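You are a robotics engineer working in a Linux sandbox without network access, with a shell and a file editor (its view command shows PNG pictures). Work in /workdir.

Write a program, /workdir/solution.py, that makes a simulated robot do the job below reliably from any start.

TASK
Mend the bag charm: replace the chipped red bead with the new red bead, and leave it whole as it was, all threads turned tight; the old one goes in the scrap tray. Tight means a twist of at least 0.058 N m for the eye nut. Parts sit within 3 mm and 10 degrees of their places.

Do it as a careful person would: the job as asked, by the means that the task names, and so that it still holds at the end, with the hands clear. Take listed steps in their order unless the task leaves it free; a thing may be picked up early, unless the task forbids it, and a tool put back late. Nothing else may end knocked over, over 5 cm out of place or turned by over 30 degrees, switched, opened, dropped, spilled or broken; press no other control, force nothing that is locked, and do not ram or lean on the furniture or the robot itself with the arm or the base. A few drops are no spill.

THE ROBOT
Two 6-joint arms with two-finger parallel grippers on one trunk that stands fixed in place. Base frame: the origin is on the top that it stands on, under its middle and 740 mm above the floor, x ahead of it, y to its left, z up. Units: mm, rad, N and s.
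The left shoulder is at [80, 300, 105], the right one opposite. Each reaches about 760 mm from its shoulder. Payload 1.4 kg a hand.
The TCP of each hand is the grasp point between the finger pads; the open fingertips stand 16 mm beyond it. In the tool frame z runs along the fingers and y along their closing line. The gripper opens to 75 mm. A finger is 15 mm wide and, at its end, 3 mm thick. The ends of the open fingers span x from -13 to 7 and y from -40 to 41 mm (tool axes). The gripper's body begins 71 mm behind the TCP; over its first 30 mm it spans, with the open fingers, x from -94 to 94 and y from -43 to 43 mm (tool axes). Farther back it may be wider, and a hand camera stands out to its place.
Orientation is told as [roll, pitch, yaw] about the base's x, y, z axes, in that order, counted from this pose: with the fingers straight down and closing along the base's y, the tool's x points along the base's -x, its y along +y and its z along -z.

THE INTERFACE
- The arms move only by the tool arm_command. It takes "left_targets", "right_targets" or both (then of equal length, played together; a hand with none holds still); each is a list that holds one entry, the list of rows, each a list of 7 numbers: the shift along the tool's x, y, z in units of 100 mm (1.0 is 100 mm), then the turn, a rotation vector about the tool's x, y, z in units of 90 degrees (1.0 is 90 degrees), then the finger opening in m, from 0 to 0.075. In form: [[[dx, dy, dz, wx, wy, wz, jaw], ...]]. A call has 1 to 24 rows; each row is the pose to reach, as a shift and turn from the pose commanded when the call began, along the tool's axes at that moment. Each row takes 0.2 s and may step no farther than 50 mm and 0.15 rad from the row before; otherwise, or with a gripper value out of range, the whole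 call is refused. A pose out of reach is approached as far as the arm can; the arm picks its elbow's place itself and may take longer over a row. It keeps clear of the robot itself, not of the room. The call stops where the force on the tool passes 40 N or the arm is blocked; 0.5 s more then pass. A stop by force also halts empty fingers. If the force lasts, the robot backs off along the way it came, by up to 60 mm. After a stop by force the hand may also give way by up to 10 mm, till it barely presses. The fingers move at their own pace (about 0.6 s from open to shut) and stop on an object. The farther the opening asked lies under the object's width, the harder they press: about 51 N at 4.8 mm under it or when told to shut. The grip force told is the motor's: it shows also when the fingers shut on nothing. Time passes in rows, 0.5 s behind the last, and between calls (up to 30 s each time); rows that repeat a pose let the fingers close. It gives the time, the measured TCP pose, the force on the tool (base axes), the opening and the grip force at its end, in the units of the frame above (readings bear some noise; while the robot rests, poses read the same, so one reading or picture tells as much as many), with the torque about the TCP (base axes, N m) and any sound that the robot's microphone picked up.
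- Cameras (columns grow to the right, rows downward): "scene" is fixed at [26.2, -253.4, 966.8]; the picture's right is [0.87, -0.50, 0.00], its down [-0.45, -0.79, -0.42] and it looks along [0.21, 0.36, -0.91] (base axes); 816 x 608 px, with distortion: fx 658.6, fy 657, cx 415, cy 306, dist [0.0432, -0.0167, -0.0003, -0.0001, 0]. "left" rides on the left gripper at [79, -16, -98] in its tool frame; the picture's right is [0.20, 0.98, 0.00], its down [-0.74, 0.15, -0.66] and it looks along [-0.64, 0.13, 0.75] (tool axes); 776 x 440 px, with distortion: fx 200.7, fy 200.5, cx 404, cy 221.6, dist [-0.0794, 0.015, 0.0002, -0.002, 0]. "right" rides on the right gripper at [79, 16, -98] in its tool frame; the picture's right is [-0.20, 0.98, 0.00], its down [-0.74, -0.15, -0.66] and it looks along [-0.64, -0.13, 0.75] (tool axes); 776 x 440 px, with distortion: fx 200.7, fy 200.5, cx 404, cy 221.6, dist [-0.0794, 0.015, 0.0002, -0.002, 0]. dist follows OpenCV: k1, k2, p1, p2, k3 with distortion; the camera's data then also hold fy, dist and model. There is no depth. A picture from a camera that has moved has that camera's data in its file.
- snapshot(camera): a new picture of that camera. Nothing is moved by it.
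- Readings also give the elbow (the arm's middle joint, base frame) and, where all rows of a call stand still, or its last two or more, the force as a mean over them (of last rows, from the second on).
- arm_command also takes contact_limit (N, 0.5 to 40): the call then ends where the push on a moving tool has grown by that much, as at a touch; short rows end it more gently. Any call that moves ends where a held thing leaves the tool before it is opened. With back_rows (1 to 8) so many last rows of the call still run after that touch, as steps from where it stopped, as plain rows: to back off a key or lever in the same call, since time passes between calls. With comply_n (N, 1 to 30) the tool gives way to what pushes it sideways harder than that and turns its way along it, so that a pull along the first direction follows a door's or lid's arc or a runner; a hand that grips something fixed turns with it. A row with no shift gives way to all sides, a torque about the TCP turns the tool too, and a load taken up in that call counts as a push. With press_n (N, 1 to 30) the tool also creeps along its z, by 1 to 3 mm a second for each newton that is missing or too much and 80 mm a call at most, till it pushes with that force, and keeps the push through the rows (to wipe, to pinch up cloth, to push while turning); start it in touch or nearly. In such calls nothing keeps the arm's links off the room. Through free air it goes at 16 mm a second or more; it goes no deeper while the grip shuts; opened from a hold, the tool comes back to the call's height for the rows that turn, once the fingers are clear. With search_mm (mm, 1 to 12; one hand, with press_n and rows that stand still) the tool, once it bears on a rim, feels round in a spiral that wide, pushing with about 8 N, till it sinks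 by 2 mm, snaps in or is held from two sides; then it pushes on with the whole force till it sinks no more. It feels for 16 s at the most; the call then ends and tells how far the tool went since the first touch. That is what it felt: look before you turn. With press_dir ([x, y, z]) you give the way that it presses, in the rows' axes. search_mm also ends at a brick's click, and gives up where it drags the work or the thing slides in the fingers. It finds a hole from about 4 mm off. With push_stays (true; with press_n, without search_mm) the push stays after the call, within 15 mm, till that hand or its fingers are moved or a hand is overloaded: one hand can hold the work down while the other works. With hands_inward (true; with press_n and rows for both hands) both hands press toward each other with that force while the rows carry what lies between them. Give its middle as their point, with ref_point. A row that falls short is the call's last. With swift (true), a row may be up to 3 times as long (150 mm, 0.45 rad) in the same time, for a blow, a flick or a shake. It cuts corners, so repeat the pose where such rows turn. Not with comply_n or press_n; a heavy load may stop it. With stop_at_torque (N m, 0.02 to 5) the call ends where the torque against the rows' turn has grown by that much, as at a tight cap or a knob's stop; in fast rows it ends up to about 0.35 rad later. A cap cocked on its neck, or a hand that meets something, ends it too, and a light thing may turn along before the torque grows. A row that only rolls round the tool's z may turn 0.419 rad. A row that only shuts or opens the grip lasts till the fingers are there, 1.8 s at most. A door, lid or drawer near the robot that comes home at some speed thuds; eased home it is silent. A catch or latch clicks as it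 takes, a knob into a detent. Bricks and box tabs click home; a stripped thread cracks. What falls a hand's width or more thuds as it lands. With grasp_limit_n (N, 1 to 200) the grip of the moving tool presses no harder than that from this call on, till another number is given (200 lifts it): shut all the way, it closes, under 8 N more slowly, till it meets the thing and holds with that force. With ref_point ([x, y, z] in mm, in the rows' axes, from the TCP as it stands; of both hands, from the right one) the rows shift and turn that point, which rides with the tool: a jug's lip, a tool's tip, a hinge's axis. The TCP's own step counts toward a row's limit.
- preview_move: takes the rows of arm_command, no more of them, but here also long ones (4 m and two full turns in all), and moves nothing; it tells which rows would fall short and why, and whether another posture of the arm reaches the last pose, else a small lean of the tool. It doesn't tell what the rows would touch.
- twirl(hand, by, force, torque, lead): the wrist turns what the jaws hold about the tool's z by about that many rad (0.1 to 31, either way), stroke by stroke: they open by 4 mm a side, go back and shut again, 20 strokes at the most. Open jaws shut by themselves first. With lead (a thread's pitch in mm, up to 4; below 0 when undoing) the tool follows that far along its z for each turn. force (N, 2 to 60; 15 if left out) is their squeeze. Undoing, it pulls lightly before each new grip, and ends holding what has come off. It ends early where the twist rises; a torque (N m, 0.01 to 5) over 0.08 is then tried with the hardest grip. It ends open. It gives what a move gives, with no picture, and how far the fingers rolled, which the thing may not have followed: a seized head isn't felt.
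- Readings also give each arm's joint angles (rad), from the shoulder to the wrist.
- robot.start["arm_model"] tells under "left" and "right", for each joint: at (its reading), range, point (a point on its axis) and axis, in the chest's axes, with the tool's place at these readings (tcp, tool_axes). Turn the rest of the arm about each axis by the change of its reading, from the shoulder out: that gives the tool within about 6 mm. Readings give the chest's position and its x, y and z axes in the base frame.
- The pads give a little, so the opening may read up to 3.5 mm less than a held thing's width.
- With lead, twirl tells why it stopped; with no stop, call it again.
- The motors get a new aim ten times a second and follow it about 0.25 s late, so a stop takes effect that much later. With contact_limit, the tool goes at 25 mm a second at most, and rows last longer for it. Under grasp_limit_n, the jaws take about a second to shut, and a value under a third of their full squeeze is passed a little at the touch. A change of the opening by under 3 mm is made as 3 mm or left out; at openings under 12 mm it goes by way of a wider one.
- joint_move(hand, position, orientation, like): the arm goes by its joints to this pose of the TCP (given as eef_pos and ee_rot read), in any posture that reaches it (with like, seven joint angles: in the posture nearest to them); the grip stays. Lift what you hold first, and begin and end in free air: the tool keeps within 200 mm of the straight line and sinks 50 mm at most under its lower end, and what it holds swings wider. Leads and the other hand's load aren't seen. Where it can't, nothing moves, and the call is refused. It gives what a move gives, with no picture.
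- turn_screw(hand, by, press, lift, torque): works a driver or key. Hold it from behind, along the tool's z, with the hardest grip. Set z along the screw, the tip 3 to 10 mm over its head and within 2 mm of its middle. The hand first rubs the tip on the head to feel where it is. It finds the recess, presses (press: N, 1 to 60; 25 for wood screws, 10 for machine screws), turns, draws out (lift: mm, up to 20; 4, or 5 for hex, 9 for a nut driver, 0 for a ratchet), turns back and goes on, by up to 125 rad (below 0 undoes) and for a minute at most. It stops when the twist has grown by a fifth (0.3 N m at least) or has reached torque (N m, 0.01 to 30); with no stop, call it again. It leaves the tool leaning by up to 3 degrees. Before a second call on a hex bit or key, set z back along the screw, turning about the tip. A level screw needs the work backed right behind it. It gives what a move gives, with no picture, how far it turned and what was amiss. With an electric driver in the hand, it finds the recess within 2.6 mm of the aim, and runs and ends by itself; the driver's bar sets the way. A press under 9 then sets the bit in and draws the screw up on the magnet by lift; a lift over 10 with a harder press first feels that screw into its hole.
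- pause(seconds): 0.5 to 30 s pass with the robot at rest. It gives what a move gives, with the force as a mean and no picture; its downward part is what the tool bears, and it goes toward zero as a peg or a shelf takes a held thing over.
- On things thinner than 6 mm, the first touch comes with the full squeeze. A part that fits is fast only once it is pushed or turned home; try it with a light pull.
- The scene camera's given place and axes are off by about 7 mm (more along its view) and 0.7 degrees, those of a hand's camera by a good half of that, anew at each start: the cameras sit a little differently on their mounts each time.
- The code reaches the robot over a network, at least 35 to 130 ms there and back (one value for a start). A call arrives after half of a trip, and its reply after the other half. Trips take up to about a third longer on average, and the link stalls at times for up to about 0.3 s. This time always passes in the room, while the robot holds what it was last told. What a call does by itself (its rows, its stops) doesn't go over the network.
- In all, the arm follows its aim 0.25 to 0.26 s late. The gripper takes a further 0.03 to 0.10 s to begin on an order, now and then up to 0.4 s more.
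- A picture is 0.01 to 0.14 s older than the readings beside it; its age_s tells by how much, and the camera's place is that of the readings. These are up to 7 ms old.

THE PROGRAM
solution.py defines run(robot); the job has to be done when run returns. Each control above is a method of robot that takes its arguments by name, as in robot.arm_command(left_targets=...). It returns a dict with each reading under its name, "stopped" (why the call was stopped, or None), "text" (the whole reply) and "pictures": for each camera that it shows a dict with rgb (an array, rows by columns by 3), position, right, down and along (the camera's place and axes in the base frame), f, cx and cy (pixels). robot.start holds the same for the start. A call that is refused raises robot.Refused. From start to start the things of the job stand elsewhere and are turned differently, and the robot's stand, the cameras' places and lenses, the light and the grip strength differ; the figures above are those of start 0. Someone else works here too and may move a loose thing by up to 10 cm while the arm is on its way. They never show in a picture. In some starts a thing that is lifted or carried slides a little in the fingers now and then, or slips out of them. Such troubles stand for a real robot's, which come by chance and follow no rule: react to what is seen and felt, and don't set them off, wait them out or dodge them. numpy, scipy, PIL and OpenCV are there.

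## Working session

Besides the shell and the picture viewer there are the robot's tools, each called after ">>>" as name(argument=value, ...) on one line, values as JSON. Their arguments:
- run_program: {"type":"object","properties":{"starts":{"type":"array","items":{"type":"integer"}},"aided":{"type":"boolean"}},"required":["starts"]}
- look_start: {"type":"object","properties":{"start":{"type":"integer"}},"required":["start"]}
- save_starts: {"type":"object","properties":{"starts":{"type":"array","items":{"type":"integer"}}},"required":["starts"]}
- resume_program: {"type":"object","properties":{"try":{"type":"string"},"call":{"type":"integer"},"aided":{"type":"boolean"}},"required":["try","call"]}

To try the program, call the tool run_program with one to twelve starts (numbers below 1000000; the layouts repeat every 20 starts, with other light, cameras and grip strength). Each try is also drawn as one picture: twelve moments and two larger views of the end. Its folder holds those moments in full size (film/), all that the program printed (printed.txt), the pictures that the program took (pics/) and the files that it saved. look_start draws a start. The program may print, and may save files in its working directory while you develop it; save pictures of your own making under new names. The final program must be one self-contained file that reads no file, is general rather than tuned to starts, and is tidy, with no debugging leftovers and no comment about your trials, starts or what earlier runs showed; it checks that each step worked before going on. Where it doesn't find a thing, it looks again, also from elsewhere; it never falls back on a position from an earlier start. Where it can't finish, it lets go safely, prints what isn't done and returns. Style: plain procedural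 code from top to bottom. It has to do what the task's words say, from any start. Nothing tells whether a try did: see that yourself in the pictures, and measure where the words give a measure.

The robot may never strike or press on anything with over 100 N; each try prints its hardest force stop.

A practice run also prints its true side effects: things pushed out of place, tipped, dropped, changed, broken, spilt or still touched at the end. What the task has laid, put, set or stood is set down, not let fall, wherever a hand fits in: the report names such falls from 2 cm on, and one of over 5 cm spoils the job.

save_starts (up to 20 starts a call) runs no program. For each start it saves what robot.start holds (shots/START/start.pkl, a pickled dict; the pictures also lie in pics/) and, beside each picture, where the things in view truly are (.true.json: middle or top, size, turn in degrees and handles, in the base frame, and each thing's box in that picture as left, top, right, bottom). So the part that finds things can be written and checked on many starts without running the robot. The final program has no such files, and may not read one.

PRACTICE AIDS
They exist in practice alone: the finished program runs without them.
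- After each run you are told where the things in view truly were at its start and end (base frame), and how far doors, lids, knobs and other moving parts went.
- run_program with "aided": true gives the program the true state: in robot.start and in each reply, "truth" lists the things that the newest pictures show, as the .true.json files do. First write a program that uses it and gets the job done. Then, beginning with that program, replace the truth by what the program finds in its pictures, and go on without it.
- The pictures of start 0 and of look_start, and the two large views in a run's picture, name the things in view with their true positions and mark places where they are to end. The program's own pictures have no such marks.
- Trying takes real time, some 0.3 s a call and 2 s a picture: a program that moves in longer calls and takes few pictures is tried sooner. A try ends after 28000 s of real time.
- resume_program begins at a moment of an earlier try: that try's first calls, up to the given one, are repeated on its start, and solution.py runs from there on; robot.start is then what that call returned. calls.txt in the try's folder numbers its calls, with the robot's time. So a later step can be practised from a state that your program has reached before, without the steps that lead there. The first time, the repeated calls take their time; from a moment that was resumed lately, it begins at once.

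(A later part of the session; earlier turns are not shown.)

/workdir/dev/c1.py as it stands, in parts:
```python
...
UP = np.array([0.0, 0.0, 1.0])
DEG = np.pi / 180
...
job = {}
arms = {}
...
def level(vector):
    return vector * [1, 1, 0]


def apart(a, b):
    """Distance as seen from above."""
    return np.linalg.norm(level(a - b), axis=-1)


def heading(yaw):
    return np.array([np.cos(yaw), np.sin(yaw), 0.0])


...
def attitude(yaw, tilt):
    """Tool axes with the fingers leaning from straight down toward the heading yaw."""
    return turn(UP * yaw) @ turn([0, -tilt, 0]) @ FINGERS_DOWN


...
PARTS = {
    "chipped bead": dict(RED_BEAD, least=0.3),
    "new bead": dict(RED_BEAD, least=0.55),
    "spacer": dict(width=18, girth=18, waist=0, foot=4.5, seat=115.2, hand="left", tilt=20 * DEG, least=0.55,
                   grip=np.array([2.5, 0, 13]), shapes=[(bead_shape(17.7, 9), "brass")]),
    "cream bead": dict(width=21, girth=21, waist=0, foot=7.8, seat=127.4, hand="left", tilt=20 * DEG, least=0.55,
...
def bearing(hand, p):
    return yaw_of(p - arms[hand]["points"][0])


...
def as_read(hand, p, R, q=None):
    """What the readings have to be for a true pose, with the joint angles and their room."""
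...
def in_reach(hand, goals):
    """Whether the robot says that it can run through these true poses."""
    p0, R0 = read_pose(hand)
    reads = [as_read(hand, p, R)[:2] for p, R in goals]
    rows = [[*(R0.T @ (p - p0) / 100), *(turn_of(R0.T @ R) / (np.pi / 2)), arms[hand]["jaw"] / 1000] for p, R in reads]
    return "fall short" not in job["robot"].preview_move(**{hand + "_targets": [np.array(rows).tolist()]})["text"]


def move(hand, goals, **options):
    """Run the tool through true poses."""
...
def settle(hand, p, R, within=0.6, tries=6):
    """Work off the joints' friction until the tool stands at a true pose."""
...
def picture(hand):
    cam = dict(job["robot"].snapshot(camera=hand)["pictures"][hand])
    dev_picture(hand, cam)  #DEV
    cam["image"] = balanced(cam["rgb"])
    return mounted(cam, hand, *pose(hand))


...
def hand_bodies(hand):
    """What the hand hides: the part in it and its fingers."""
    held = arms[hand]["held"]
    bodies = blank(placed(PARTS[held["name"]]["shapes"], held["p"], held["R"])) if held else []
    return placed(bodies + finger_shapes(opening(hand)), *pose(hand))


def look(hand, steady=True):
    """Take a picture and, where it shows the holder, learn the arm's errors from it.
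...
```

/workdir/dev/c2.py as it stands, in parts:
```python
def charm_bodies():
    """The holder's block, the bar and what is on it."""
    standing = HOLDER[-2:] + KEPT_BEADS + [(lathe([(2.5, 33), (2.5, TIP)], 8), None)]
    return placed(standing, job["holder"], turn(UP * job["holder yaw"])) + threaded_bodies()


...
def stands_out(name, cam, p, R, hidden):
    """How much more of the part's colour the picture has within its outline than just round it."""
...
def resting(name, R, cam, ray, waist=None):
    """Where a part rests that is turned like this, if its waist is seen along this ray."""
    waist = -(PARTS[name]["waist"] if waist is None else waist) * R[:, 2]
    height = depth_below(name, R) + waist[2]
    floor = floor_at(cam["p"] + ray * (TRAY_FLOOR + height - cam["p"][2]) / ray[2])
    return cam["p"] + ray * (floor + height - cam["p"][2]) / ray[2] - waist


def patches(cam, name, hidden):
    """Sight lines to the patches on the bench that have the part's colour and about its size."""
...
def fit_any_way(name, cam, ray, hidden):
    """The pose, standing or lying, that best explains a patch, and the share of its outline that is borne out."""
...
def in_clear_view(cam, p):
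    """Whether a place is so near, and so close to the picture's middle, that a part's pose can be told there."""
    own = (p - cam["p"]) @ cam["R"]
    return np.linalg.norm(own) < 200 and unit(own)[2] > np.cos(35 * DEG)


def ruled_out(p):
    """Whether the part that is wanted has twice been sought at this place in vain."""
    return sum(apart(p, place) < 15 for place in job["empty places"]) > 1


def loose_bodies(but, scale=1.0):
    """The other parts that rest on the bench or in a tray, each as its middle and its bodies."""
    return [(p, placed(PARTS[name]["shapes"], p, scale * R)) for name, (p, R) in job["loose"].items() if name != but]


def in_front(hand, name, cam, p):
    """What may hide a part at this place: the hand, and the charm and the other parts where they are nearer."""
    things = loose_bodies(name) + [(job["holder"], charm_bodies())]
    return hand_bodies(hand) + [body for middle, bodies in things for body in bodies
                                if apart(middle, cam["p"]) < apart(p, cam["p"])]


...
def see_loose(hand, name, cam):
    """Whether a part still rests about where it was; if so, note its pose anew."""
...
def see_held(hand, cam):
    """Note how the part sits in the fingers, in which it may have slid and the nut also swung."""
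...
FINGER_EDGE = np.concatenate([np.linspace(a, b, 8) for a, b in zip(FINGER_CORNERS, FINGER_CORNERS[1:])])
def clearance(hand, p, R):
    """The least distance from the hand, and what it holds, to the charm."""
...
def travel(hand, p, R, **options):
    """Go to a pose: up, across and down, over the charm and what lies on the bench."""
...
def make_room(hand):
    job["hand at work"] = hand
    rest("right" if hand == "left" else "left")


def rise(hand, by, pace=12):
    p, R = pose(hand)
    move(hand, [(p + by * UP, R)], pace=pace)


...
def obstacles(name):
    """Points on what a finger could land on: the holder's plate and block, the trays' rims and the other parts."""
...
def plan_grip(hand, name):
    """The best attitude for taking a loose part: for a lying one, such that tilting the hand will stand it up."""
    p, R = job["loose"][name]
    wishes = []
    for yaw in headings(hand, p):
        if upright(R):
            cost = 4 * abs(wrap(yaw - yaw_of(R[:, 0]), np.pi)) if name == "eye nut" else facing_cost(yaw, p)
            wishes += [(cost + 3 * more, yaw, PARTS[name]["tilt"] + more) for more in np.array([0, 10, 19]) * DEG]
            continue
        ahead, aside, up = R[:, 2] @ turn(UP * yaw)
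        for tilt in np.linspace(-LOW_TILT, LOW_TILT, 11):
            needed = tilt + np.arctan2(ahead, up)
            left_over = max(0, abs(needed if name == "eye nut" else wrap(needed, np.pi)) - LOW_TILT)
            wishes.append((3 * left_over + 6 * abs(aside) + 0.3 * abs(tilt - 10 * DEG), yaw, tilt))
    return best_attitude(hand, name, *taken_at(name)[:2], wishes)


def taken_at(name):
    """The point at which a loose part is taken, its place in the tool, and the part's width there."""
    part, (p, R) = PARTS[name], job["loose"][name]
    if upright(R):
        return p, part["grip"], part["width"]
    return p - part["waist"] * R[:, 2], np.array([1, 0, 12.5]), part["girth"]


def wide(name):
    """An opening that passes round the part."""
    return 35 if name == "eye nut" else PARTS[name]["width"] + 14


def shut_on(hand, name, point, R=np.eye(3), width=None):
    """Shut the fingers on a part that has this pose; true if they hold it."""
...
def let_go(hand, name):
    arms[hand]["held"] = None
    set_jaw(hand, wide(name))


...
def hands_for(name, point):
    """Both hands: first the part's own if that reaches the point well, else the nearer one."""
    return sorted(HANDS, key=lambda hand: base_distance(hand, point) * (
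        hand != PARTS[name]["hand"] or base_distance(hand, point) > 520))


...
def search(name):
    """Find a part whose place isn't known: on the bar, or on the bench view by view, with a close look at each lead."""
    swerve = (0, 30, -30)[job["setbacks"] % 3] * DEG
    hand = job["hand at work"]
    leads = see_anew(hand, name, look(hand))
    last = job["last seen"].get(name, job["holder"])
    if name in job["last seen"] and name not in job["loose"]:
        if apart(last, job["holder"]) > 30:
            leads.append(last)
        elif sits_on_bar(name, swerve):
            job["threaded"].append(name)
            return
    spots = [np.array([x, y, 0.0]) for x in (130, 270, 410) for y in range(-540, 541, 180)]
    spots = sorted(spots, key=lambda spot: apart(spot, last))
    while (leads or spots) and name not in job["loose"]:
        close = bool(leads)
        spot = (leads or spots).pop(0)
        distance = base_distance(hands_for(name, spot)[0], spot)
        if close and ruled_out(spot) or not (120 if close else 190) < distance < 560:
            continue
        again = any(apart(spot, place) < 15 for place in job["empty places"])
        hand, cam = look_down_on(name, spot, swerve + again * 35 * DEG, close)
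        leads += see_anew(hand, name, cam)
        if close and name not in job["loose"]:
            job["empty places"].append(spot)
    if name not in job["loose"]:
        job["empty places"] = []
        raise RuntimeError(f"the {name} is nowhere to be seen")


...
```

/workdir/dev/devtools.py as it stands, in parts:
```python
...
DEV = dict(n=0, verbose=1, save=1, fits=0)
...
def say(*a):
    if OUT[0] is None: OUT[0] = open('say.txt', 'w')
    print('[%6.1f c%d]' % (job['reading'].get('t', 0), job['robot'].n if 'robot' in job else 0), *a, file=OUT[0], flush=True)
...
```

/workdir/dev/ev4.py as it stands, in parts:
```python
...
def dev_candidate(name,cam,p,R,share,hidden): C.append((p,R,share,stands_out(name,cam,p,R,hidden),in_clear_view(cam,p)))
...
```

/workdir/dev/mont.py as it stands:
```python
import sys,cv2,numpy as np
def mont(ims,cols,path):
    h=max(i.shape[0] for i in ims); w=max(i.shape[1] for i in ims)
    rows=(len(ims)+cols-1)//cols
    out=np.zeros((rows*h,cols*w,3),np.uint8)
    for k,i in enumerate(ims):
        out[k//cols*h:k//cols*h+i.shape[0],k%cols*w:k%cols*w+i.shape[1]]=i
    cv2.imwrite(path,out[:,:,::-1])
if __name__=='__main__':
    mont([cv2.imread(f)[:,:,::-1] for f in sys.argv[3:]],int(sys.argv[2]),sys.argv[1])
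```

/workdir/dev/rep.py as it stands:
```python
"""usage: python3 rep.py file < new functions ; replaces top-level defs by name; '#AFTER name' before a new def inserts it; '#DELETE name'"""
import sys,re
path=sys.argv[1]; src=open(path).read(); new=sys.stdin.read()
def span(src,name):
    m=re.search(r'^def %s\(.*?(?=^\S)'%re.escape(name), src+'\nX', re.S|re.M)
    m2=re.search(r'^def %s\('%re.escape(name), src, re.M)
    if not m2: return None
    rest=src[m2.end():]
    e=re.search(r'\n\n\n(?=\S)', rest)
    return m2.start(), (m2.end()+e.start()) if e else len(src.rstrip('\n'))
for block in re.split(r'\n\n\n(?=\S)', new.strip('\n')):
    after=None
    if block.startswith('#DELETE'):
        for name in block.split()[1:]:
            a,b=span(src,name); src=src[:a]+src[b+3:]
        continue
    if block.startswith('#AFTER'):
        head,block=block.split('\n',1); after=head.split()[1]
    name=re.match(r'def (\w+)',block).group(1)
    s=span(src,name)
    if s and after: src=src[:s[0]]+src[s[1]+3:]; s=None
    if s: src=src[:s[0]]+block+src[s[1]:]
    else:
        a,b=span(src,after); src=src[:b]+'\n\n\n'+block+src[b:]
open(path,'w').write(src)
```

```bash
cd /workdir && cat dev/devtools.py dev/x_slip.py dev/build.sh dev/lg.py; ls runs | tail -12; ls runs/026_start63
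```

```text
# ---------------------------------------------------------------- DEV
import pickle, time
np.set_printoptions(precision=2, suppress=True, linewidth=220)
DEVLOG = []
DEV = dict(n=0, verbose=1, save=1, fits=0)
import sys
OUT = [None]
def say(*a):
    if OUT[0] is None: OUT[0] = open('say.txt', 'w')
    print('[%6.1f c%d]' % (job['reading'].get('t', 0), job['robot'].n if 'robot' in job else 0), *a, file=OUT[0], flush=True)
def show(hand, tag=''):
    r = job['reading']; p, R = pose(hand)
    yaw = np.degrees(np.arctan2(R[1, 1], R[0, 1])) - 90
    say(tag, hand[0], 'p', (p - job.get('holder', 0)).round(1), 'yaw %.1f tilt %.1f' % (yaw, np.degrees(np.arcsin(-R[2, 0]))), 'F', r[hand + '_ft_force'], 'T', r[hand + '_torque'], 'w', r[hand + '_gripper_width'], r[hand + '_gripper_force'], r['stopped'] or '')
def dev_call(hand, reply):
    DEV['n'] = job['robot'].n
    extra = [l for l in reply['text'].split('\n') if not l.startswith(('t:', 'left', 'right', 'chest', 'head'))]
    extra += [l for l in reply['text'].split('\n') if 'out of reach' in l]
    if extra or reply['stopped']: say('TEXT', extra, reply['stopped'])
    if DEV['verbose'] > 1: show(hand, '  .')
def dev_picture(hand, cam):
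    DEV['n'] = job['robot'].n
    import copy
    DEVLOG.append(dict(n=DEV['n'], hand=hand, cam={k: v for k, v in cam.items() if k != 'rgb'}, png=cv2.imencode('.png', cam['rgb'])[1],
        job=copy.deepcopy({k: v for k, v in job.items() if k not in ('robot', 'last_fit', 'reading', 'views')}), arms=copy.deepcopy(arms),
        reading={k: v for k, v in job['reading'].items() if k not in ('pictures', 'text')}))
def overlay(k=4, pad=14):
    views, lines, edges, matched = job['last_fit']; out = []
    for v, (cam, _) in enumerate(views):
        L = [(l, e, m) for l, e, m in zip(lines, edges, matched) if l['view'] == v]
        if not L: continue
        pts = np.concatenate([l['places'] for l, _, _ in L]); lo = np.maximum(pts.min(0).astype(int) - pad, 0); hi = pts.max(0).astype(int) + pad
        kk = min(8, 520 / (hi - lo).max())
        im = cv2.resize(np.ascontiguousarray(cam['rgb'][lo[1]:hi[1], lo[0]:hi[0]]), None, fx=kk, fy=kk, interpolation=cv2.INTER_CUBIC)
        for l, e, m in L:
            for u, w, g in zip(l['places'], e[1], m):
                cv2.circle(im, tuple(np.round((u - lo + 0.5) * kk - 0.5).astype(int)), 1, (0, 255, 0) if g else (0, 0, 255) if w == 0 else (255, 0, 255), -1)
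        o = np.zeros((520, max(im.shape[1], 200), 3), np.uint8); o[:im.shape[0], :im.shape[1]] = im[:520][::-1, ::-1]; out.append(o)
    return np.hstack(out)
def dev_fit(tag, x, matches):
    if DEV['verbose']: say('FIT', tag, np.array(x), ' '.join('%d.%d:%d/%d' % (*k, *v) for k, v in matches.items()) if not tag.startswith('look') else '%s %.2f' % (tuple(int(v) for v in matches.get((0, 0), (0, 0))), matched_share(matches, 0, range(1, 10))))
    if DEV['save'] and matches:
        DEV['fits'] += 1
        cv2.imwrite('fit_%04d_%03d_%s.jpg' % (DEV['n'], DEV['fits'], tag.replace(' ', '_')), overlay()[:, :, ::-1])
def dump():
    pickle.dump(DEVLOG, open('log.pkl', 'wb'))
CALLS = []
class Proxy:
    def __init__(self, robot, n=0):
        self.robot, self.start, self.Refused, self.n = robot, robot.start, robot.Refused, n
    def __getattr__(self, name):
        def call(**kw):
            self.n += 1
            r = getattr(self.robot, name)(**kw)
            CALLS.append((self.n, name, kw, {k: v for k, v in r.items() if k not in ('pictures',)}))
            return r
        return call
def checkpoint(tag, **extra):
    n = job['robot'].n
    pickle.dump((dict((k, v) for k, v in job.items() if k not in ('robot', 'last_fit', 'views')), arms, extra), open('state_%d.pkl' % n, 'wb'))
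    say('CHECKPOINT', tag, n)
def reload(robot, run, n):
    j, a, extra = pickle.load(open('/workdir/runs/%s/state_%d.pkl' % (run, n), 'rb'))
    job.update(j, robot=Proxy(robot, n)); arms.update(a)
    return extra
def dump():
    pickle.dump(DEVLOG, open('log.pkl', 'wb')); pickle.dump(CALLS, open('calls.pkl', 'wb'))
def dev_candidate(*a): pass


PLAN = {}
class Proxy(Proxy):
    def arm_command(self, **kw):
        if "rng" not in PLAN:
            PLAN["rng"] = np.random.default_rng(int(abs(self.start["left_eef_pos"][2] * 1000 + self.start["right_eef_pos"][0] * 10)))
            PLAN["todo"] = set(PLAN["rng"].choice(8, SLIPS, replace=False).tolist()); PLAN["done"] = set()
        hand = "left" if "left_targets" in kw else "right"
        held = arms[hand]["held"]; rows = kw[hand + "_targets"][0]
        if held and held["name"] not in job["threaded"] and len(rows) >= 5 and sys._getframe(3).f_code.co_name == "travel":
            back = held["name"] == "new bead" or "new bead" in job["threaded"]
            k = ["eye nut", "cream bead", "spacer", "chipped bead"].index(held["name"]) if not back else 4 + ["new bead", "spacer", "cream bead", "eye nut"].index(held["name"])
            if k in PLAN["todo"]:
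                PLAN["todo"].remove(k)
                i = int(PLAN["rng"].integers(0, len(rows) - 3))
                for row in rows[i:i + 2]: row[6] = (opening(hand) + 8) / 1000
                say("INJECT", held["name"], k, i, len(rows))
                print("inject", held["name"], k)
        r = self.__getattr__("arm_command")(**kw)
        return r
SLIPS = 2
#!/bin/bash
cd /workdir/dev
cat c1.py devtools.py c2.py $1 > ../solution.py
python3 -c "
import ast;ast.parse(open('/workdir/solution.py').read())"
python3 -m pyflakes ../solution.py 2>/dev/null | head
import pickle,cv2,numpy as np,sys,copy
from mont import mont
exec(open('/workdir/dev/c1.py').read()); exec(open('/workdir/dev/devtools.py').read()); exec(open('/workdir/dev/c2.py').read()); OUT[0]=sys.stdout; DEV['save']=0
def loadlog(run): return pickle.load(open(f'/workdir/runs/{run}/log.pkl','rb'))
def restore(e):
    job.clear(); job.update(copy.deepcopy(e['job'])); job['reading']=e['reading']; job.setdefault('holder yaw',job.get('holder_yaw')); job.setdefault('last seen',{k:v[0] for k,v in job['loose'].items()}); job.setdefault('empty places',[]); arms.clear(); arms.update(copy.deepcopy(e['arms']))
    cam=dict(e['cam']); cam['rgb']=cv2.imdecode(e['png'],1); cam['image']=balanced(cam['rgb'])
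    return mounted(cam,e['hand'],*pose(e['hand']))
def cropat(cam,P,half=(45,55),k=4):
    u=pixels(cam,(P-cam['p'])@cam['R'])
    im=cv2.getRectSubPix(cam['rgb'],(2*half[0],2*half[1]),(float(u[0]),float(u[1])))
    return cv2.resize(np.ascontiguousarray(im[::-1,::-1]),None,fx=k,fy=k,interpolation=cv2.INTER_CUBIC)
def strip(run,ns,path,z=150,half=(40,50),k=4,cols=5,hand=None):
    ims=[]
    for e in loadlog(run):
        if (ns is None or e['n'] in ns) and (hand is None or e['hand']==hand) and 'holder' in e['job']:
            cam=restore(e); im=cropat(cam,job['holder']+z*UP if np.isscalar(z) else z(e),half,k); cv2.putText(im,'%d%s'%(e['n'],e['hand'][0]),(3,18),0,.6,(0,255,0),2); ims.append(im)
    mont(ims,cols,path)

def fixed(e):
    """restore and redo the look"""
    cam=restore(e); global picture
    old=picture; picture=lambda h: cam
    v=DEV['verbose']; DEV['verbose']=0
    try: return look(e['hand'],steady=not arms[e['hand']]['held'])
    finally: picture=old; DEV['verbose']=v
025_start62
025_start63
025_start64
025_start66
026_start61
026_start62
026_start63
026_start64
026_start65
026_start67
026_start68
026_start69
calls.txt
film
film.png
fit_0002_001_fingers.jpg
fit_0003_002_look_left.jpg
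fit_0005_003_fingers.jpg
fit_0006_004_look_right.jpg
fit_0007_005_look_right.jpg
fit_0007_006_new_bead.jpg
fit_0007_007_new_bead.jpg
fit_0007_008_new_bead.jpg
fit_0007_009_new_bead.jpg
fit_0007_010_new_bead.jpg
fit_0007_011_new_bead.jpg
fit_0007_012_new_bead.jpg
fit_0007_013_new_bead.jpg
fit_0010_014_look_right.jpg
fit_0010_015_new_bead.jpg
fit_0010_016_new_bead.jpg
fit_0010_017_new_bead.jpg
fit_0010_018_new_bead.jpg
fit_0010_019_new_bead.jpg
fit_0010_020_new_bead.jpg
fit_0010_021_new_bead.jpg
fit_0010_022_new_bead.jpg
fit_0013_023_look_left.jpg
fit_0015_024_look_left.jpg
fit_0015_025_eye_nut.jpg
fit_0017_026_look_left.jpg
fit_0017_027_eye_nut.jpg
fit_0019_028_look_left.jpg
fit_0019_029_eye_nut.jpg
fit_0021_030_look_left.jpg
fit_0021_031_eye_nut.jpg
fit_0027_032_look_left.jpg
fit_0027_033_eye_nut.jpg
fit_0033_034_look_left.jpg
fit_0033_035_eye_nut.jpg
fit_0038_036_look_left.jpg
fit_0038_037_eye_nut.jpg
fit_0043_038_look_left.jpg
fit_0043_039_eye_nut.jpg
fit_0049_040_look_left.jpg
fit_0049_041_eye_nut.jpg
fit_0055_042_look_left.jpg
fit_0055_043_eye_nut.jpg
fit_0061_044_look_left.jpg
fit_0061_045_eye_nut.jpg
fit_0065_046_look_left.jpg
fit_0069_047_look_left.jpg
fit_0069_048_eye_nut.jpg
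fit_0075_049_look_left.jpg
fit_0079_050_look_left.jpg
fit_0079_051_eye_nut.jpg
fit_0083_052_look_left.jpg
fit_0087_053_look_left.jpg
fit_0087_054_eye_nut.jpg
fit_0094_055_look_left.jpg
fit_0098_056_look_left.jpg
fit_0098_057_eye_nut.jpg
fit_0103_058_look_left.jpg
fit_0107_059_look_left.jpg
fit_0107_060_eye_nut.jpg
fit_0112_061_look_left.jpg
fit_0114_062_look_left.jpg
fit_0115_063_eye_nut.jpg
fit_0118_064_look_left.jpg
fit_0118_065_eye_nut.jpg
fit_0120_066_look_left.jpg
fit_0120_067_eye_nut.jpg
fit_0129_068_look_left.jpg
fit_0129_069_eye_nut.jpg
fit_0131_070_look_left.jpg
fit_0133_071_look_left.jpg
fit_0138_072_look_left.jpg
fit_0140_073_look_left.jpg
fit_0142_074_look_left.jpg
fit_0143_075_cream_bead.jpg
fit_0146_076_look_left.jpg
fit_0146_077_cream_bead.jpg
fit_0146_078_eye_nut.jpg
fit_0148_079_look_left.jpg
fit_0148_080_cream_bead.jpg
fit_0157_081_look_left.jpg
fit_0157_082_cream_bead.jpg
fit_0159_083_look_left.jpg
fit_0161_084_look_left.jpg
fit_0168_085_look_left.jpg
fit_0170_086_look_left.jpg
fit_0172_087_look_left.jpg
fit_0174_088_look_left.jpg
fit_0175_089_spacer.jpg
fit_0178_090_look_left.jpg
fit_0178_091_spacer.jpg
fit_0178_092_eye_nut.jpg
fit_0178_093_cream_bead.jpg
fit_0180_094_look_left.jpg
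fit_0180_095_spacer.jpg
fit_0189_096_look_left.jpg
fit_0189_097_spacer.jpg
fit_0192_098_look_right.jpg
fit_0194_099_look_right.jpg
fit_0199_100_look_right.jpg
fit_0201_101_look_right.jpg
fit_0203_102_look_right.jpg
fit_0205_103_look_right.jpg
fit_0207_104_look_right.jpg
fit_0209_105_look_right.jpg
fit_0211_106_look_right.jpg
fit_0212_107_chipped_bead.jpg
fit_0215_108_look_right.jpg
fit_0215_109_chipped_bead.jpg
fit_0217_110_look_right.jpg
fit_0217_111_chipped_bead.jpg
fit_0228_112_look_right.jpg
fit_0228_113_chipped_bead.jpg
fit_0231_114_look_right.jpg
fit_0231_115_new_bead.jpg
fit_0233_116_new_bead.jpg
fit_0239_117_new_bead.jpg
fit_0241_118_look_right.jpg
fit_0241_119_new_bead.jpg
fit_0244_120_look_right.jpg
fit_0244_121_new_bead.jpg
fit_0249_122_look_right.jpg
fit_0249_123_new_bead.jpg
fit_0253_124_look_left.jpg
fit_0253_125_spacer.jpg
fit_0255_126_spacer.jpg
fit_0261_127_spacer.jpg
fit_0263_128_look_left.jpg
fit_0263_129_spacer.jpg
fit_0263_130_spacer.jpg
fit_0263_131_spacer.jpg
fit_0263_132_spacer.jpg
fit_0263_133_spacer.jpg
fit_0263_134_spacer.jpg
fit_0263_135_spacer.jpg
fit_0263_136_spacer.jpg
fit_0265_137_spacer.jpg
fit_0265_138_spacer.jpg
fit_0265_139_spacer.jpg
fit_0265_140_spacer.jpg
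fit_0265_141_spacer.jpg
fit_0265_142_spacer.jpg
fit_0265_143_spacer.jpg
fit_0265_144_spacer.jpg
fit_0267_145_look_left.jpg
fit_0267_146_spacer.jpg
fit_0267_147_spacer.jpg
fit_0267_148_spacer.jpg
fit_0267_149_spacer.jpg
fit_0267_150_spacer.jpg
fit_0267_151_spacer.jpg
fit_0267_152_spacer.jpg
fit_0267_153_spacer.jpg
fit_0270_154_look_left.jpg
fit_0270_155_spacer.jpg
fit_0272_156_spacer.jpg
pics
printed.txt
say.txt
solution.py
state_10.pkl
state_129.pkl
state_157.pkl
state_189.pkl
state_228.pkl
state_249.pkl
```

```bash
cd /workdir/runs && for s in 63 64 68; do echo "=== $s"; grep -v "FIT" 026_start$s/say.txt | tail -22 | cut -c1-220; done
```

```text
=== 63
[ 298.4 c237] shut new bead r p [  20.9 -120.3   24. ] yaw -268.2 tilt 27.9 F [0.4, -0.2, -0.7] T [0.0, -0.03, -0.02] w 25.5 51.4 
[ 299.8 c239] HELD new bead [ 1.03 -0.31 10.11] [ 0.41 -1.31] 0.68 25.5
[ 302.3 c241] HELD new bead [ 1.08 -0.09 10.35] [-0.06  0.75] 0.83 25.5
[ 304.0 c244] HELD new bead [ 1.16 -0.03 10.19] [0.24 0.51] 0.77 25.5
[ 306.0 c245] PUSH new bead (0, 0) [0.18 0.27 4.23] [ 0.69 -0.4  -4.95] [1.8, 7.3, 4.5]
[ 308.8 c246] SEAT [-1.57  1.48  1.8 ] [1.2, 2.2, 0.6]
[ 311.6 c249] SEATED new bead [-0.46  0.14  0.18] 0.94 0.91
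[ 311.6 c249] CHECKPOINT 3 249
[ 317.0 c251] ATTITUDE left spacer -44 20 -0.0
[ 319.2 c253] LOOSE spacer [ 36.23 181.75   7.76] [ 0.01 -0.01  1.  ] 0.74
[ 321.0 c255] LOOSE spacer [ 35.8  181.73   7.95] [ 0.01 -0.01  1.  ] 0.74
[ 324.4 c259] shut spacer l p [ 36.1 183.4  21.9] yaw -43.8 tilt 20.1 F [0.1, 0.3, 2.9] T [0.07, 0.09, 0.01] w 16.1 51.9 
[ 325.8 c261] HELD spacer [ 4.13  0.17 13.01] [ 1.76 -0.57] 0.93 16.1
[ 325.8 c261] INJECT spacer 5 5 12
[ 328.9 c262] SETBACK the spacer slipped out of the fingers
[ 328.9 c263] CAND spacer [18.86 85.93  6.51] [0. 0. 1.] 0.3 0.7 False
[ 332.9 c265] CAND spacer [15.72 87.89  4.49] [ 0. -0.  1.] 0.75 0.86 False
[ 335.4 c267] CAND spacer [14.48 85.69  5.38] [ 0. -0.  1.] 0.73 0.84 True
[ 335.4 c268] ATTITUDE left spacer -35 20 6
[ 338.4 c270] LOOSE spacer [14.92 86.41  5.2 ] [ 0. -0.  1.] 0.69
[ 340.1 c272] LOOSE spacer [15.35 86.73  4.81] [ 0.   -0.01  1.  ] 0.71
[ 343.7 c276] shut spacer l p [20.5 86.7 26.5] yaw -35.3 tilt 21.3 F [-1.1, 1.7, 6.9] T [0.01, 0.04, 0.04] w 0.0 40.0 
=== 64
[ 431.6 c329] LOOSE new bead [  23.75 -128.01   15.87] [-0.01 -0.02  1.  ] 0.78
[ 435.5 c333] shut new bead r p [  24.2 -132.8   25.7] yaw 89.0 tilt 28.0 F [-1.1, 0.5, 0.4] T [0.05, -0.01, -0.01] w 25.5 51.9 
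[ 437.0 c335] HELD new bead [ 1.31 -0.1  10.95] [ 0.19 -1.  ] 0.84 25.5
[ 439.7 c337] HELD new bead [ 1.7  -0.22 10.23] [-0.25  0.09] 0.64 25.5
[ 442.5 c341] HELD new bead [ 1.9  -0.09 10.09] [0.59 0.95] 0.72 25.5
[ 444.2 c342] PUSH new bead (0, 0) [-0.67 -0.25  1.91] [-1.24  0.85 -6.34] [2.7, 5.1, 3.7]
[ 447.1 c343] SEAT [ 0.76 -0.32  2.8 ] [-0.4, 0.9, 0.7]
[ 447.9 c344] SEAT [0.78 0.33 0.31] [0.5, 2.2, 1.4]
[ 450.8 c347] SEATED new bead [-0.55  0.21  0.47] 0.94 0.91
[ 450.8 c347] CHECKPOINT 3 347
[ 456.2 c349] ATTITUDE left spacer -51 20 -0.0
[ 458.9 c351] LOOSE spacer [ 49.86 175.98   9.85] [ 0. -0.  1.] 0.69
[ 460.9 c353] LOOSE spacer [ 49.64 176.45   9.45] [ 0.01 -0.01  1.  ] 0.71
[ 463.8 c356] shut spacer l p [ 49.3 178.4  22.4] yaw -51.3 tilt 20.1 F [-1.4, 0.5, 2.2] T [0.04, 0.0, -0.03] w 15.4 51.5 
[ 465.3 c358] HELD spacer [ 3.06  0.03 12.97] [ 0.7  -0.47] 0.95 15.4
[ 465.3 c358] INJECT spacer 5 6 12
[ 468.6 c359] TEXT ['heard: thud'] None
[ 468.6 c359] SETBACK the spacer slipped out of the fingers
[ 468.6 c360] CAND spacer [14.66 86.97  6.75] [ 0. -0.  1.] 0.73 0.82 False
[ 472.4 c362] CAND spacer [11.47 87.27 11.18] [-0.77  0.63  0.05] 0.72 0.85 True
[ 472.4 c363] ATTITUDE left spacer -42 38 5.2
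[ 475.8 c365] LOOSE spacer [11.45 92.63 10.03] [-0.79  0.61  0.06] 0.34
=== 68
[ 286.2 c218] RECT 90 0.88 0.98
[ 286.2 c218] TRAY scrap tray [  36. -252.    0.] 2 True
[ 288.2 c220] HELD chipped bead [ 1.08 -0.19 10.31] [-0.57 -0.39] 0.38 25.2
[ 295.5 c229] TOUCH [34.86 32.65 31.55 28.63 27.03 25.19 23.27 23.17 23.08 22.88] [-1.8, -3.0, 6.4]
[ 296.3 c230] PUT chipped bead [  37.16 -253.04   13.56] [-0.01 -0.01  1.  ]
[ 298.7 c233] LOOSE chipped bead [  37.59 -253.     13.89] [-0. -0.  1.] 0.46
[ 298.7 c233] CHECKPOINT 4 233
[ 298.7 c234] ATTITUDE right new bead 76 28 -0.0
[ 301.5 c236] LOOSE new bead [ -39.01 -125.25   13.  ] [-0.01 -0.01  1.  ] 0.93
[ 303.2 c238] LOOSE new bead [ -38.51 -125.22   13.17] [-0.01 -0.02  1.  ] 0.76
[ 305.1 c240] shut new bead r p [ -39.6 -129.6   23.1] yaw 75.5 tilt 27.9 F [-2.0, -1.0, 0.7] T [0.01, 0.01, 0.01] w 25.3 55.2 
[ 306.5 c242] HELD new bead [ 1.36 -0.17 10.73] [-0.33  0.04] 0.78 25.3
[ 309.3 c244] HELD new bead [ 1.65 -0.13 11.05] [ 0.04 -0.34] 0.61 25.3
[ 311.8 c248] HELD new bead [ 1.59 -0.15 10.49] [-0.08 -0.22] 0.75 25.3
[ 314.4 c252] HELD new bead [ 1.54  0.   10.58] [-0.44 -0.63] 0.78 25.3
[ 316.3 c253] PUSH new bead (0, 0) [-0.49  0.06  5.34] [-0.02 -0.4  -6.43] [0.5, 0.6, 0.0]
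[ 319.1 c254] SEAT [0.91 2.49 0.37] [2.2, 4.0, 3.1]
[ 322.7 c257] SEATED new bead [-0.1  -0.19  0.15] 0.93 0.9
[ 322.7 c257] CHECKPOINT 3 257
[ 327.9 c259] ATTITUDE left spacer 16 20 -0.0
[ 330.9 c261] LOOSE spacer [ 34.16 142.58   6.31] [ 0. -0.  1.] 0.57
[ 332.8 c263] LOOSE spacer [ 34.16 142.58   6.31] [ 0. -0.  1.] 0.0
```

```bash
cd /workdir/runs && cat 026_start62/printed.txt; grep -v "FIT" 026_start62/say.txt | grep -n -A60 "INJECT" | tail -75 | cut -c1-200
```

```text
inject eye nut 0
Setback: the eye nut slipped out of the fingers.
Setback: the eye nut is nowhere to be seen.
Setback: the eye nut is nowhere to be seen.
Setback: the eye nut is nowhere to be seen.
Setback: the eye nut is nowhere to be seen.
Setback: the eye nut is nowhere to be seen.
Setback: the eye nut is nowhere to be seen.
Setback: the eye nut is nowhere to be seen.
Setback: the eye nut is nowhere to be seen.
Setback: the eye nut is nowhere to be seen.
Stopped: the eye nut could not be brought to its place. Not done: eye nut -> aside; cream bead -> aside; spacer -> aside; chipped bead -> scrap tray; new bead -> bar; spacer -> bar; cream bead -> bar; eye nut -> bar
71:[ 195.3 c124] INJECT eye nut 0 5 16
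72-[ 199.6 c125] TEXT ['heard: thud'] None
73-[ 199.6 c125] SETBACK the eye nut slipped out of the fingers
74-[ 199.6 c126] CAND eye nut [ 3.53 39.7  30.18] [ 0.01 -0.    1.  ] 0.82 0.68 False
75-[ 202.8 c128] SEATED eye nut [-0.12 -0.06 -1.41] 0.0 0.0
76-[ 205.2 c130] CAND eye nut [ 3.58 39.73 29.39] [0. 0. 1.] 0.66 0.58 False
77-[ 208.4 c132] CAND eye nut [ 3.32 40.21 29.3 ] [-0.  0.  1.] 0.81 0.59 False
78-[ 211.6 c134] CAND eye nut [ 3.6  39.94 29.73] [0. 0. 1.] 0.9 0.68 False
79-[ 215.0 c136] CAND eye nut [ 3.56 40.12 29.92] [0.   0.01 1.  ] 0.68 0.68 False
80-[ 218.5 c138] CAND eye nut [ 4.34 39.94 29.17] [ 0. -0.  1.] 0.77 0.6 False
81-[ 251.1 c153] CAND eye nut [10.48 81.3  11.19] [ 0.99 -0.09 -0.12] 0.66 0.3 False
82-[ 275.3 c168] CAND eye nut [-546.5   458.61   24.79] [-0. -0.  1.] 0.21 0.03 False
83-[ 291.5 c177] CAND eye nut [  222.65 -1039.89    23.8 ] [0. 0. 1.] 0.36 0.32 False
84-[ 291.5 c177] SETBACK the eye nut is nowhere to be seen
85-[ 291.5 c178] CAND eye nut [  224.62 -1046.      21.47] [-0. -0.  1.] 0.39 0.31 False
86-[ 299.0 c181] SEATED eye nut [-0.84 -0.   -4.53] 0.0 0.0
87-[ 304.6 c185] CAND eye nut [ 3.13 40.65 30.83] [-0.01 -0.    1.  ] 0.78 0.66 False
88-[ 307.4 c187] CAND eye nut [ 3.88 39.41 29.33] [ 0. -0.  1.] 0.75 0.67 False
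89-[ 310.3 c189] CAND eye nut [ 3.62 39.63 29.17] [0. 0. 1.] 0.73 0.61 False
90-[ 320.4 c195] CAND eye nut [ 3.41 39.58 29.56] [ 0.01 -0.01  1.  ] 0.87 0.79 False
91-[ 351.6 c209] CAND eye nut [ 2.26 43.69 32.59] [ 0.01 -0.    1.  ] 0.8 0.73 False
92-[ 386.0 c230] SETBACK the eye nut is nowhere to be seen
93-[ 386.0 c231] CAND eye nut [-238.41 -856.45    8.02] [ 0.34 -0.94 -0.01] 0.32 0.11 False
94-[ 393.9 c234] SEATED eye nut [-0.08  0.03 -1.4 ] 0.0 0.0
95-[ 396.2 c236] CAND eye nut [ 3.45 39.74 28.91] [-0.   -0.01  1.  ] 0.67 0.76 False
96-[ 399.6 c238] CAND eye nut [ 3.6  39.68 29.01] [-0.  0.  1.] 0.74 0.62 False
97-[ 402.8 c240] CAND eye nut [ 3.29 40.14 29.68] [0. 0. 1.] 0.66 0.56 False
98-[ 405.2 c242] CAND eye nut [ 3.62 39.6  29.41] [ 0. -0.  1.] 0.79 0.69 False
99-[ 408.7 c244] CAND eye nut [ 2.17 39.6  31.48] [-0.   -0.01  1.  ] 0.78 0.67 False
100-[ 478.3 c283] SETBACK the eye nut is nowhere to be seen
101-[ 485.1 c287] SEATED eye nut [-0.07  0.03 -1.44] 0.0 0.0
102-[ 487.3 c289] CAND eye nut [ 3.52 39.78 30.3 ] [0.01 0.   1.  ] 0.88 0.66 False
103-[ 490.5 c291] CAND eye nut [ 3.58 40.07 29.58] [0.   0.01 1.  ] 0.71 0.52 False
104-[ 493.9 c293] CAND eye nut [ 3.24 39.96 30.04] [-0.    0.01  1.  ] 0.81 0.57 False
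105-[ 496.5 c295] CAND eye nut [ 3.81 39.92 29.08] [0. 0. 1.] 0.71 0.68 False
106-[ 500.1 c297] CAND eye nut [ 3.23 39.89 30.3 ] [ 0. -0.  1.] 0.78 0.59 False
107-[ 532.9 c312] CAND eye nut [10.19 81.29 11.35] [ 0.99 -0.07 -0.11] 0.66 0.31 False
108-[ 557.4 c327] CAND eye nut [-488.88  519.01    7.87] [ 0.97 -0.22 -0.07] 0.4 0.24 False
109-[ 557.4 c327] CAND eye nut [-514.91  526.54   23.83] [-0. -0.  1.] 0.25 0.26 False
110-[ 567.9 c332] CAND eye nut [ 119.79 -992.23    8.42] [-0.76  0.64  0.1 ] 0.45 0.18 False
111-[ 574.5 c336] CAND eye nut [  245.06 -1021.61     8.48] [0.86 0.5  0.11] 0.44 0.12 False
112-[ 574.5 c336] SETBACK the eye nut is nowhere to be seen
113-[ 574.5 c337] CAND eye nut [  221.63 -1041.22    24.6 ] [-0. -0.  1.] 0.4 0.37 False
114-[ 582.2 c340] SEATED eye nut [-0.38 -0.03 -1.56] 0.15 0.0
115-[ 587.9 c344] CAND eye nut [ 4.11 38.94 29.39] [ 0.01 -0.    1.  ] 0.77 0.69 False
116-[ 590.9 c346] CAND eye nut [ 3.78 39.24 28.92] [ 0.01 -0.    1.  ] 0.76 0.69 False
117-[ 593.9 c348] CAND eye nut [ 3.66 39.63 29.56] [ 0. -0.  1.] 0.76 0.59 False
118-[ 635.5 c368] CAND eye nut [ 3.43 40.07 30.25] [ 0.01 -0.01  1.  ] 0.92 0.74 False
119-[ 670.9 c389] SETBACK the eye nut is nowhere to be seen
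120-[ 678.3 c393] SEATED eye nut [-0.11  0.01 -1.29] 0.0 0.0
121-[ 680.7 c395] CAND eye nut [ 3.22 39.81 29.08] [-0.01  0.01  1.  ] 0.7 0.72 False
122-[ 684.5 c397] CAND eye nut [ 3.78 39.63 29.07] [-0. -0.  1.] 0.71 0.64 False
123-[ 687.8 c399] CAND eye nut [ 3.27 40.05 30.  ] [-0.    0.01  1.  ] 0.69 0.6 False
124-[ 690.4 c401] CAND eye nut [ 3.83 39.45 29.31] [ 0. -0.  1.] 0.75 0.68 False
125-[ 694.0 c403] CAND eye nut [ 3.46 39.51 29.64] [-0.   -0.01  1.  ] 0.73 0.66 False
126-[ 763.9 c442] SETBACK the eye nut is nowhere to be seen
127-[ 770.7 c446] SEATED eye nut [-0.04  0.1  -1.53] 0.14 0.0
128-[ 772.9 c448] CAND eye nut [ 3.62 39.94 29.94] [0. 0. 1.] 0.92 0.66 False
129-[ 776.4 c450] CAND eye nut [ 3.12 39.79 30.05] [0.   0.01 1.  ] 0.67 0.55 False
130-[ 779.9 c452] CAND eye nut [ 3.24 40.01 29.77] [-0.  0.  1.] 0.81 0.58 False
131-[ 782.5 c454] CAND eye nut [ 3.5  40.07 29.79] [0.01 0.01 1.  ] 0.73 0.68 False
```

```bash
cd /workdir/runs && grep -v "FIT" 026_start68/say.txt | grep -E "INJECT|SETBACK|PUT|LOOSE|CAND|ATTITUDE|TRAY" | cut -c1-160; ls 026_start68/pics | tail -8; ls 026_start68 | tail -22
```

```text
[   2.0 c3] TRAY sorting tray [ 24. 195.   0.] 2 True
[   4.5 c6] TRAY scrap tray [  36. -255.    0.] 2 True
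[   4.5 c7] CAND new bead [ -38.74 -123.61   12.47] [ 0. -0.  1.] 0.86 0.8 False
[  11.1 c10] CAND new bead [ -38.43 -125.39   13.36] [-0.01 -0.01  1.  ] 0.99 0.86 True
[ 201.6 c125] ATTITUDE left eye nut -61 27 -0.0
[ 205.9 c127] TRAY sorting tray [ 24. 195.   0.] 2 True
[ 213.6 c136] PUT eye nut [  6.98 129.39  25.87] [0.01 0.   1.  ]
[ 216.3 c139] LOOSE eye nut [  7.56 129.45  26.23] [-0.01 -0.01  1.  ] 0.72
[ 228.9 c156] ATTITUDE left cream bead -56 20 -0.0
[ 232.0 c158] LOOSE eye nut [  7.91 130.02  25.64] [0.01 0.01 1.  ] 0.57
[ 232.0 c158] TRAY sorting tray [ 24. 195.   0.] 2 True
[ 240.4 c168] PUT cream bead [ 65.67 130.57  11.21] [-0.   -0.01  1.  ]
[ 242.8 c171] LOOSE cream bead [ 69.21 132.34  10.67] [0. 0. 1.] 0.82
[ 257.0 c190] ATTITUDE left spacer -47 20 -0.0
[ 257.0 c190] INJECT spacer 2 7 11
[ 260.2 c191] SETBACK the spacer slipped out of the fingers
[ 260.2 c192] CAND spacer [ 34.19 140.86   6.19] [ 0. -0.  1.] 0.91 0.67 True
[ 282.4 c216] ATTITUDE right chipped bead 71 27 -0.0
[ 286.2 c218] TRAY scrap tray [  36. -252.    0.] 2 True
[ 296.3 c230] PUT chipped bead [  37.16 -253.04   13.56] [-0.01 -0.01  1.  ]
[ 298.7 c233] LOOSE chipped bead [  37.59 -253.     13.89] [-0. -0.  1.] 0.46
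[ 298.7 c234] ATTITUDE right new bead 76 28 -0.0
[ 301.5 c236] LOOSE new bead [ -39.01 -125.25   13.  ] [-0.01 -0.01  1.  ] 0.93
[ 303.2 c238] LOOSE new bead [ -38.51 -125.22   13.17] [-0.01 -0.02  1.  ] 0.76
[ 327.9 c259] ATTITUDE left spacer 16 20 -0.0
[ 330.9 c261] LOOSE spacer [ 34.16 142.58   6.31] [ 0. -0.  1.] 0.57
[ 332.8 c263] LOOSE spacer [ 34.16 142.58   6.31] [ 0. -0.  1.] 0.0
287_right.json
287_right.png
293_right.json
293_right.png
297_left.json
297_left.png
299_left.json
299_left.png
fit_0238_119_new_bead.jpg
fit_0242_120_new_bead.jpg
fit_0244_121_look_right.jpg
fit_0244_122_new_bead.jpg
fit_0248_123_look_right.jpg
fit_0248_124_new_bead.jpg
fit_0252_125_look_right.jpg
fit_0252_126_new_bead.jpg
fit_0257_127_look_right.jpg
fit_0257_128_new_bead.jpg
fit_0261_129_look_left.jpg
fit_0261_130_spacer.jpg
pics
printed.txt
say.txt
solution.py
state_10.pkl
state_139.pkl
state_171.pkl
state_192.pkl
state_233.pkl
state_257.pkl
```

```bash
cd /workdir && python3 -c "
import cv2,numpy as np
a=cv2.imread('runs/026_start68/pics/297_left.png');b=cv2.imread('runs/026_start68/pics/299_left.png')
o=np.hstack([cv2.resize(x[60:380,240:570][::-1,::-1],None,fx=2,fy=2,interpolation=cv2.INTER_CUBIC) for x in (a,b)])
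cv2.imwrite('dev/v.png',o)"
```

```text
(no output)
```

View /workdir/dev/v.png

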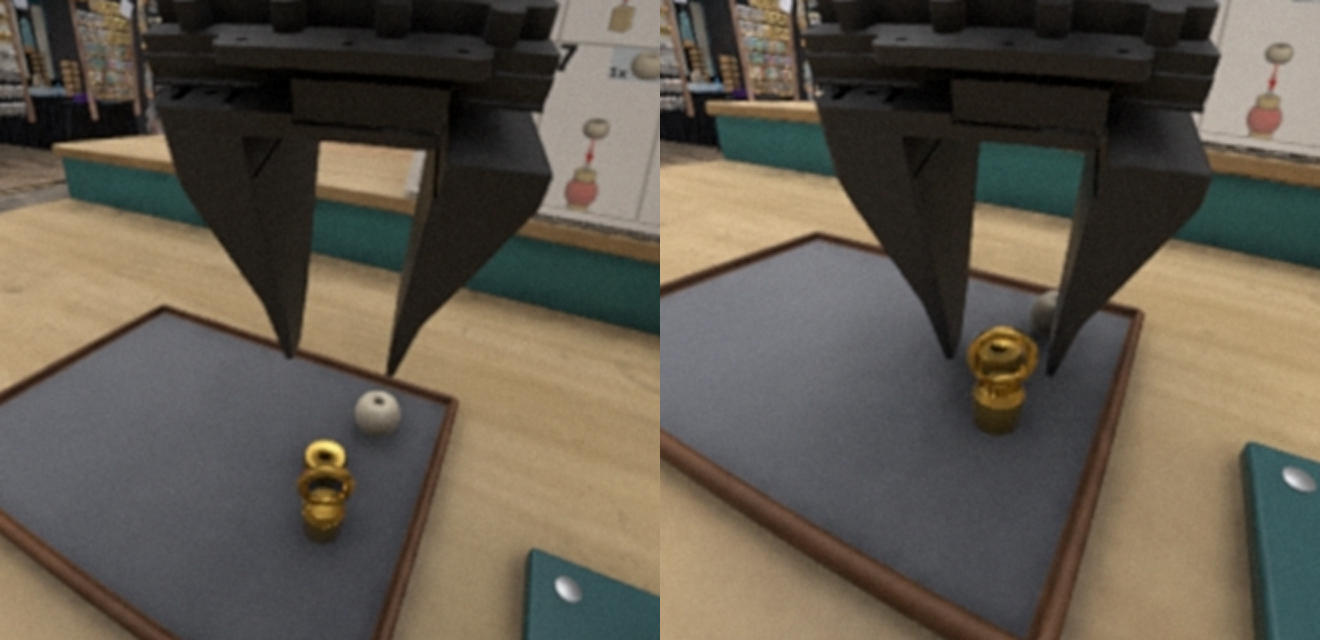

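```bash
cd /workdir/dev && python3 rep.py c2.py <<'EOF'
def see_anew(hand, name, cam, lead=None):
    """Note how a part rests if the picture shows it clearly or bears out a lead; else give the places it seems to be."""
    others = loose_bodies(name, 1.15)
    rays = patches(cam, name, hand_bodies(hand) + charm_bodies() + [body for _, bodies in others for body in bodies])
    places = [(resting(name, np.eye(3), cam, ray), ray) for ray in rays]
    last = job["last seen"].get(name, job["holder"])
    leads = []
    for place, ray in sorted(places, key=lambda found: apart(found[0], last))[:6]:
        hidden = in_front(hand, name, cam, place)
        p, R, share = fit_any_way(name, cam, ray, hidden)
        say("CAND", name, p - job["holder"], R[:, 2], round(share, 2), round(stands_out(name, cam, p, R, hidden), 2), in_clear_view(cam, p))  #DEV
        dev_candidate(name, cam, p, R, share, hidden)  #DEV
        if (share < PARTS[name]["least"] or stands_out(name, cam, p, R, hidden) < 0.33 or ruled_out(p)
                or any(apart(p, middle) < 0.8 * PARTS[name]["girth"] for middle, _ in others)):
            continue
        if in_clear_view(cam, p) or lead is not None and apart(p, lead) < 8:
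            job["loose"][name], job["last seen"][name] = (p, R), p
            return []
        leads.append(p)
    return leads


def finger_lift(name, points, p, R):
    """How much higher than p the tool has to stay for its fingers to pass over these points as they shut on a part."""
    edge, ahead = p + FINGER_EDGE @ R.T, np.cross(R[:, 1], UP)
    aside = abs((points - p) @ R[:, 1])
    points = points[(aside > PARTS[name]["width"] / 2 - 3) & (aside < wide(name) / 2 + 6)]
    beside = (abs((points @ ahead)[:, None] - edge @ ahead) - 1).clip(0)
    return np.max(points[:, 2:] + 1.2 - edge[:, 2] - 2.5 * beside, initial=0)


def best_attitude(hand, name, point, grip, wishes):
    """Of some (cost, yaw, tilt) for work at a point on the bench, the cheapest that is clear and within reach.

    Gives the tool's axes and how far it has to stay above its usual height, or None. Headings are dearer where
    another part blocks the camera's view, and where they were tried in vain.
    """
    around = obstacles(name)
    around = around[apart(around, point) < 70]
    ways = []
    for cost, yaw, tilt in wishes:
        R = attitude(yaw, tilt)
        lift = finger_lift(name, around, point - R @ grip, R)
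        cost += 0.4 * lift + 0.15 * max(0, 20 - clearance(hand, point - R @ grip, R))
        cost += max(0, abs(yaw - bearing(hand, point)) - 40 * DEG)
        cost += sum(apart(other, point - 25 * heading(yaw)) < 18 for other, _ in loose_bodies(name))
        cost += sum(1.5 * max(0, 1 - abs(yaw - tried) / (40 * DEG)) for tried in job["vain headings"])
        ways.append((cost, yaw, R, min(lift, 0.4 * point[2], 6)))
    for _, yaw, R, lift in sorted(ways, key=lambda way: way[0]):
        poses = [(point - R @ grip + z * UP, R) for z in (55, -5)]
        if (all(clearance(hand, *at) > -4 and as_read(hand, *at)[3] > 4 * DEG for at in poses)
                and in_reach(hand, poses)):
            job["heading"] = yaw
            say("ATTITUDE", hand, name, round(yaw / DEG), round(np.arcsin(-R[2, 0]) / DEG), round(lift, 1), round(_, 1))  #DEV
            return R, lift
    return None


def pick_up(name):
    """Go for a part that rests on the bench or in a tray, and take it if it is still there."""
    for hand in hands_for(name, job["loose"][name][0]):
        make_room(hand)
        plan = plan_grip(hand, name)
        if plan:
            break
    else:
        del job["loose"][name]
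        raise RuntimeError(f"neither hand can get at the {name}")
    R, lift = plan

    def goal(height):
        point, grip, _ = taken_at(name)
        return point - R @ grip + (lift + height) * UP, R

    travel(hand, *goal(50), jaw=wide(name))
    if not see_loose(hand, name, look(hand)):
        del job["loose"][name]
        job["vain headings"].append(job["heading"])
        raise RuntimeError(f"the {name} is no longer where it was seen")
    move(hand, [goal(40), goal(4)], pace=14, rest=1)
    if see_loose(hand, name, picture(hand)):
        settle(hand, *goal(0), within=0.9, tries=3)
        if not shut_on(hand, name, *job["loose"][name], taken_at(name)[2]):
            let_go(hand, name)
    place, _ = job["loose"].pop(name)
    rise(hand, 45)
    if not arms[hand]["held"]:
        job["empty places"].append(place)
        job["vain headings"].append(job["heading"])
        raise RuntimeError(f"the {name} could not be picked up")
    if name == "new bead":
        job.setdefault("bead's stand", level(place))
    see_held(hand, picture(hand))
EOF
python3 - <<'EOF'
s=open('/workdir/dev/c2.py').read()
s=s.replace("""        leads += see_anew(hand, name, cam)
        if close""","""        leads += see_anew(hand, name, cam, spot if close else None)
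        if close""")
s=s.replace("for more in np.array([0, 10, 19]) * DEG]","for more in np.array([-10, 0, 10, 19]) * DEG]").replace("(cost + 3 * more, yaw","(cost + 3 * abs(more), yaw")
open('/workdir/dev/c2.py','w').write(s)
EOF
grep -n "more" c2.py | head; ls ../runs/026_start6[1259]/log.pkl ../runs/025*/log.pkl ../runs/026_start63/state*
```

```text
64:    """How much more of the part's colour the picture has within its outline than just round it."""
389:        frames += [(middle, yaw, (length + more, width + more, rim)) for more in (-4, 12)]
446:            wishes += [(cost + 3 * abs(more), yaw, PARTS[name]["tilt"] + more) for more in np.array([-10, 0, 10, 19]) * DEG]
550:    ways = [(hand, bearing(hand, point) + swerve + more * DEG, tilt * DEG) for hand in hands_for(name, point)
551:            for tilt in (14, 34) for more in (0, 25, -25, 50, -50, 75, -75)]
1004:    """Look once more whether the chipped bead lies in the scrap tray, and fetch it back if not."""
../runs/025_start60/log.pkl
../runs/025_start61/log.pkl
../runs/025_start62/log.pkl
../runs/025_start63/log.pkl
../runs/025_start64/log.pkl
../runs/025_start66/log.pkl
../runs/026_start61/log.pkl
../runs/026_start62/log.pkl
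../runs/026_start63/state_10.pkl
../runs/026_start63/state_129.pkl
../runs/026_start63/state_157.pkl
../runs/026_start63/state_189.pkl
../runs/026_start63/state_228.pkl
../runs/026_start63/state_249.pkl
../runs/026_start65/log.pkl
../runs/026_start69/log.pkl
```

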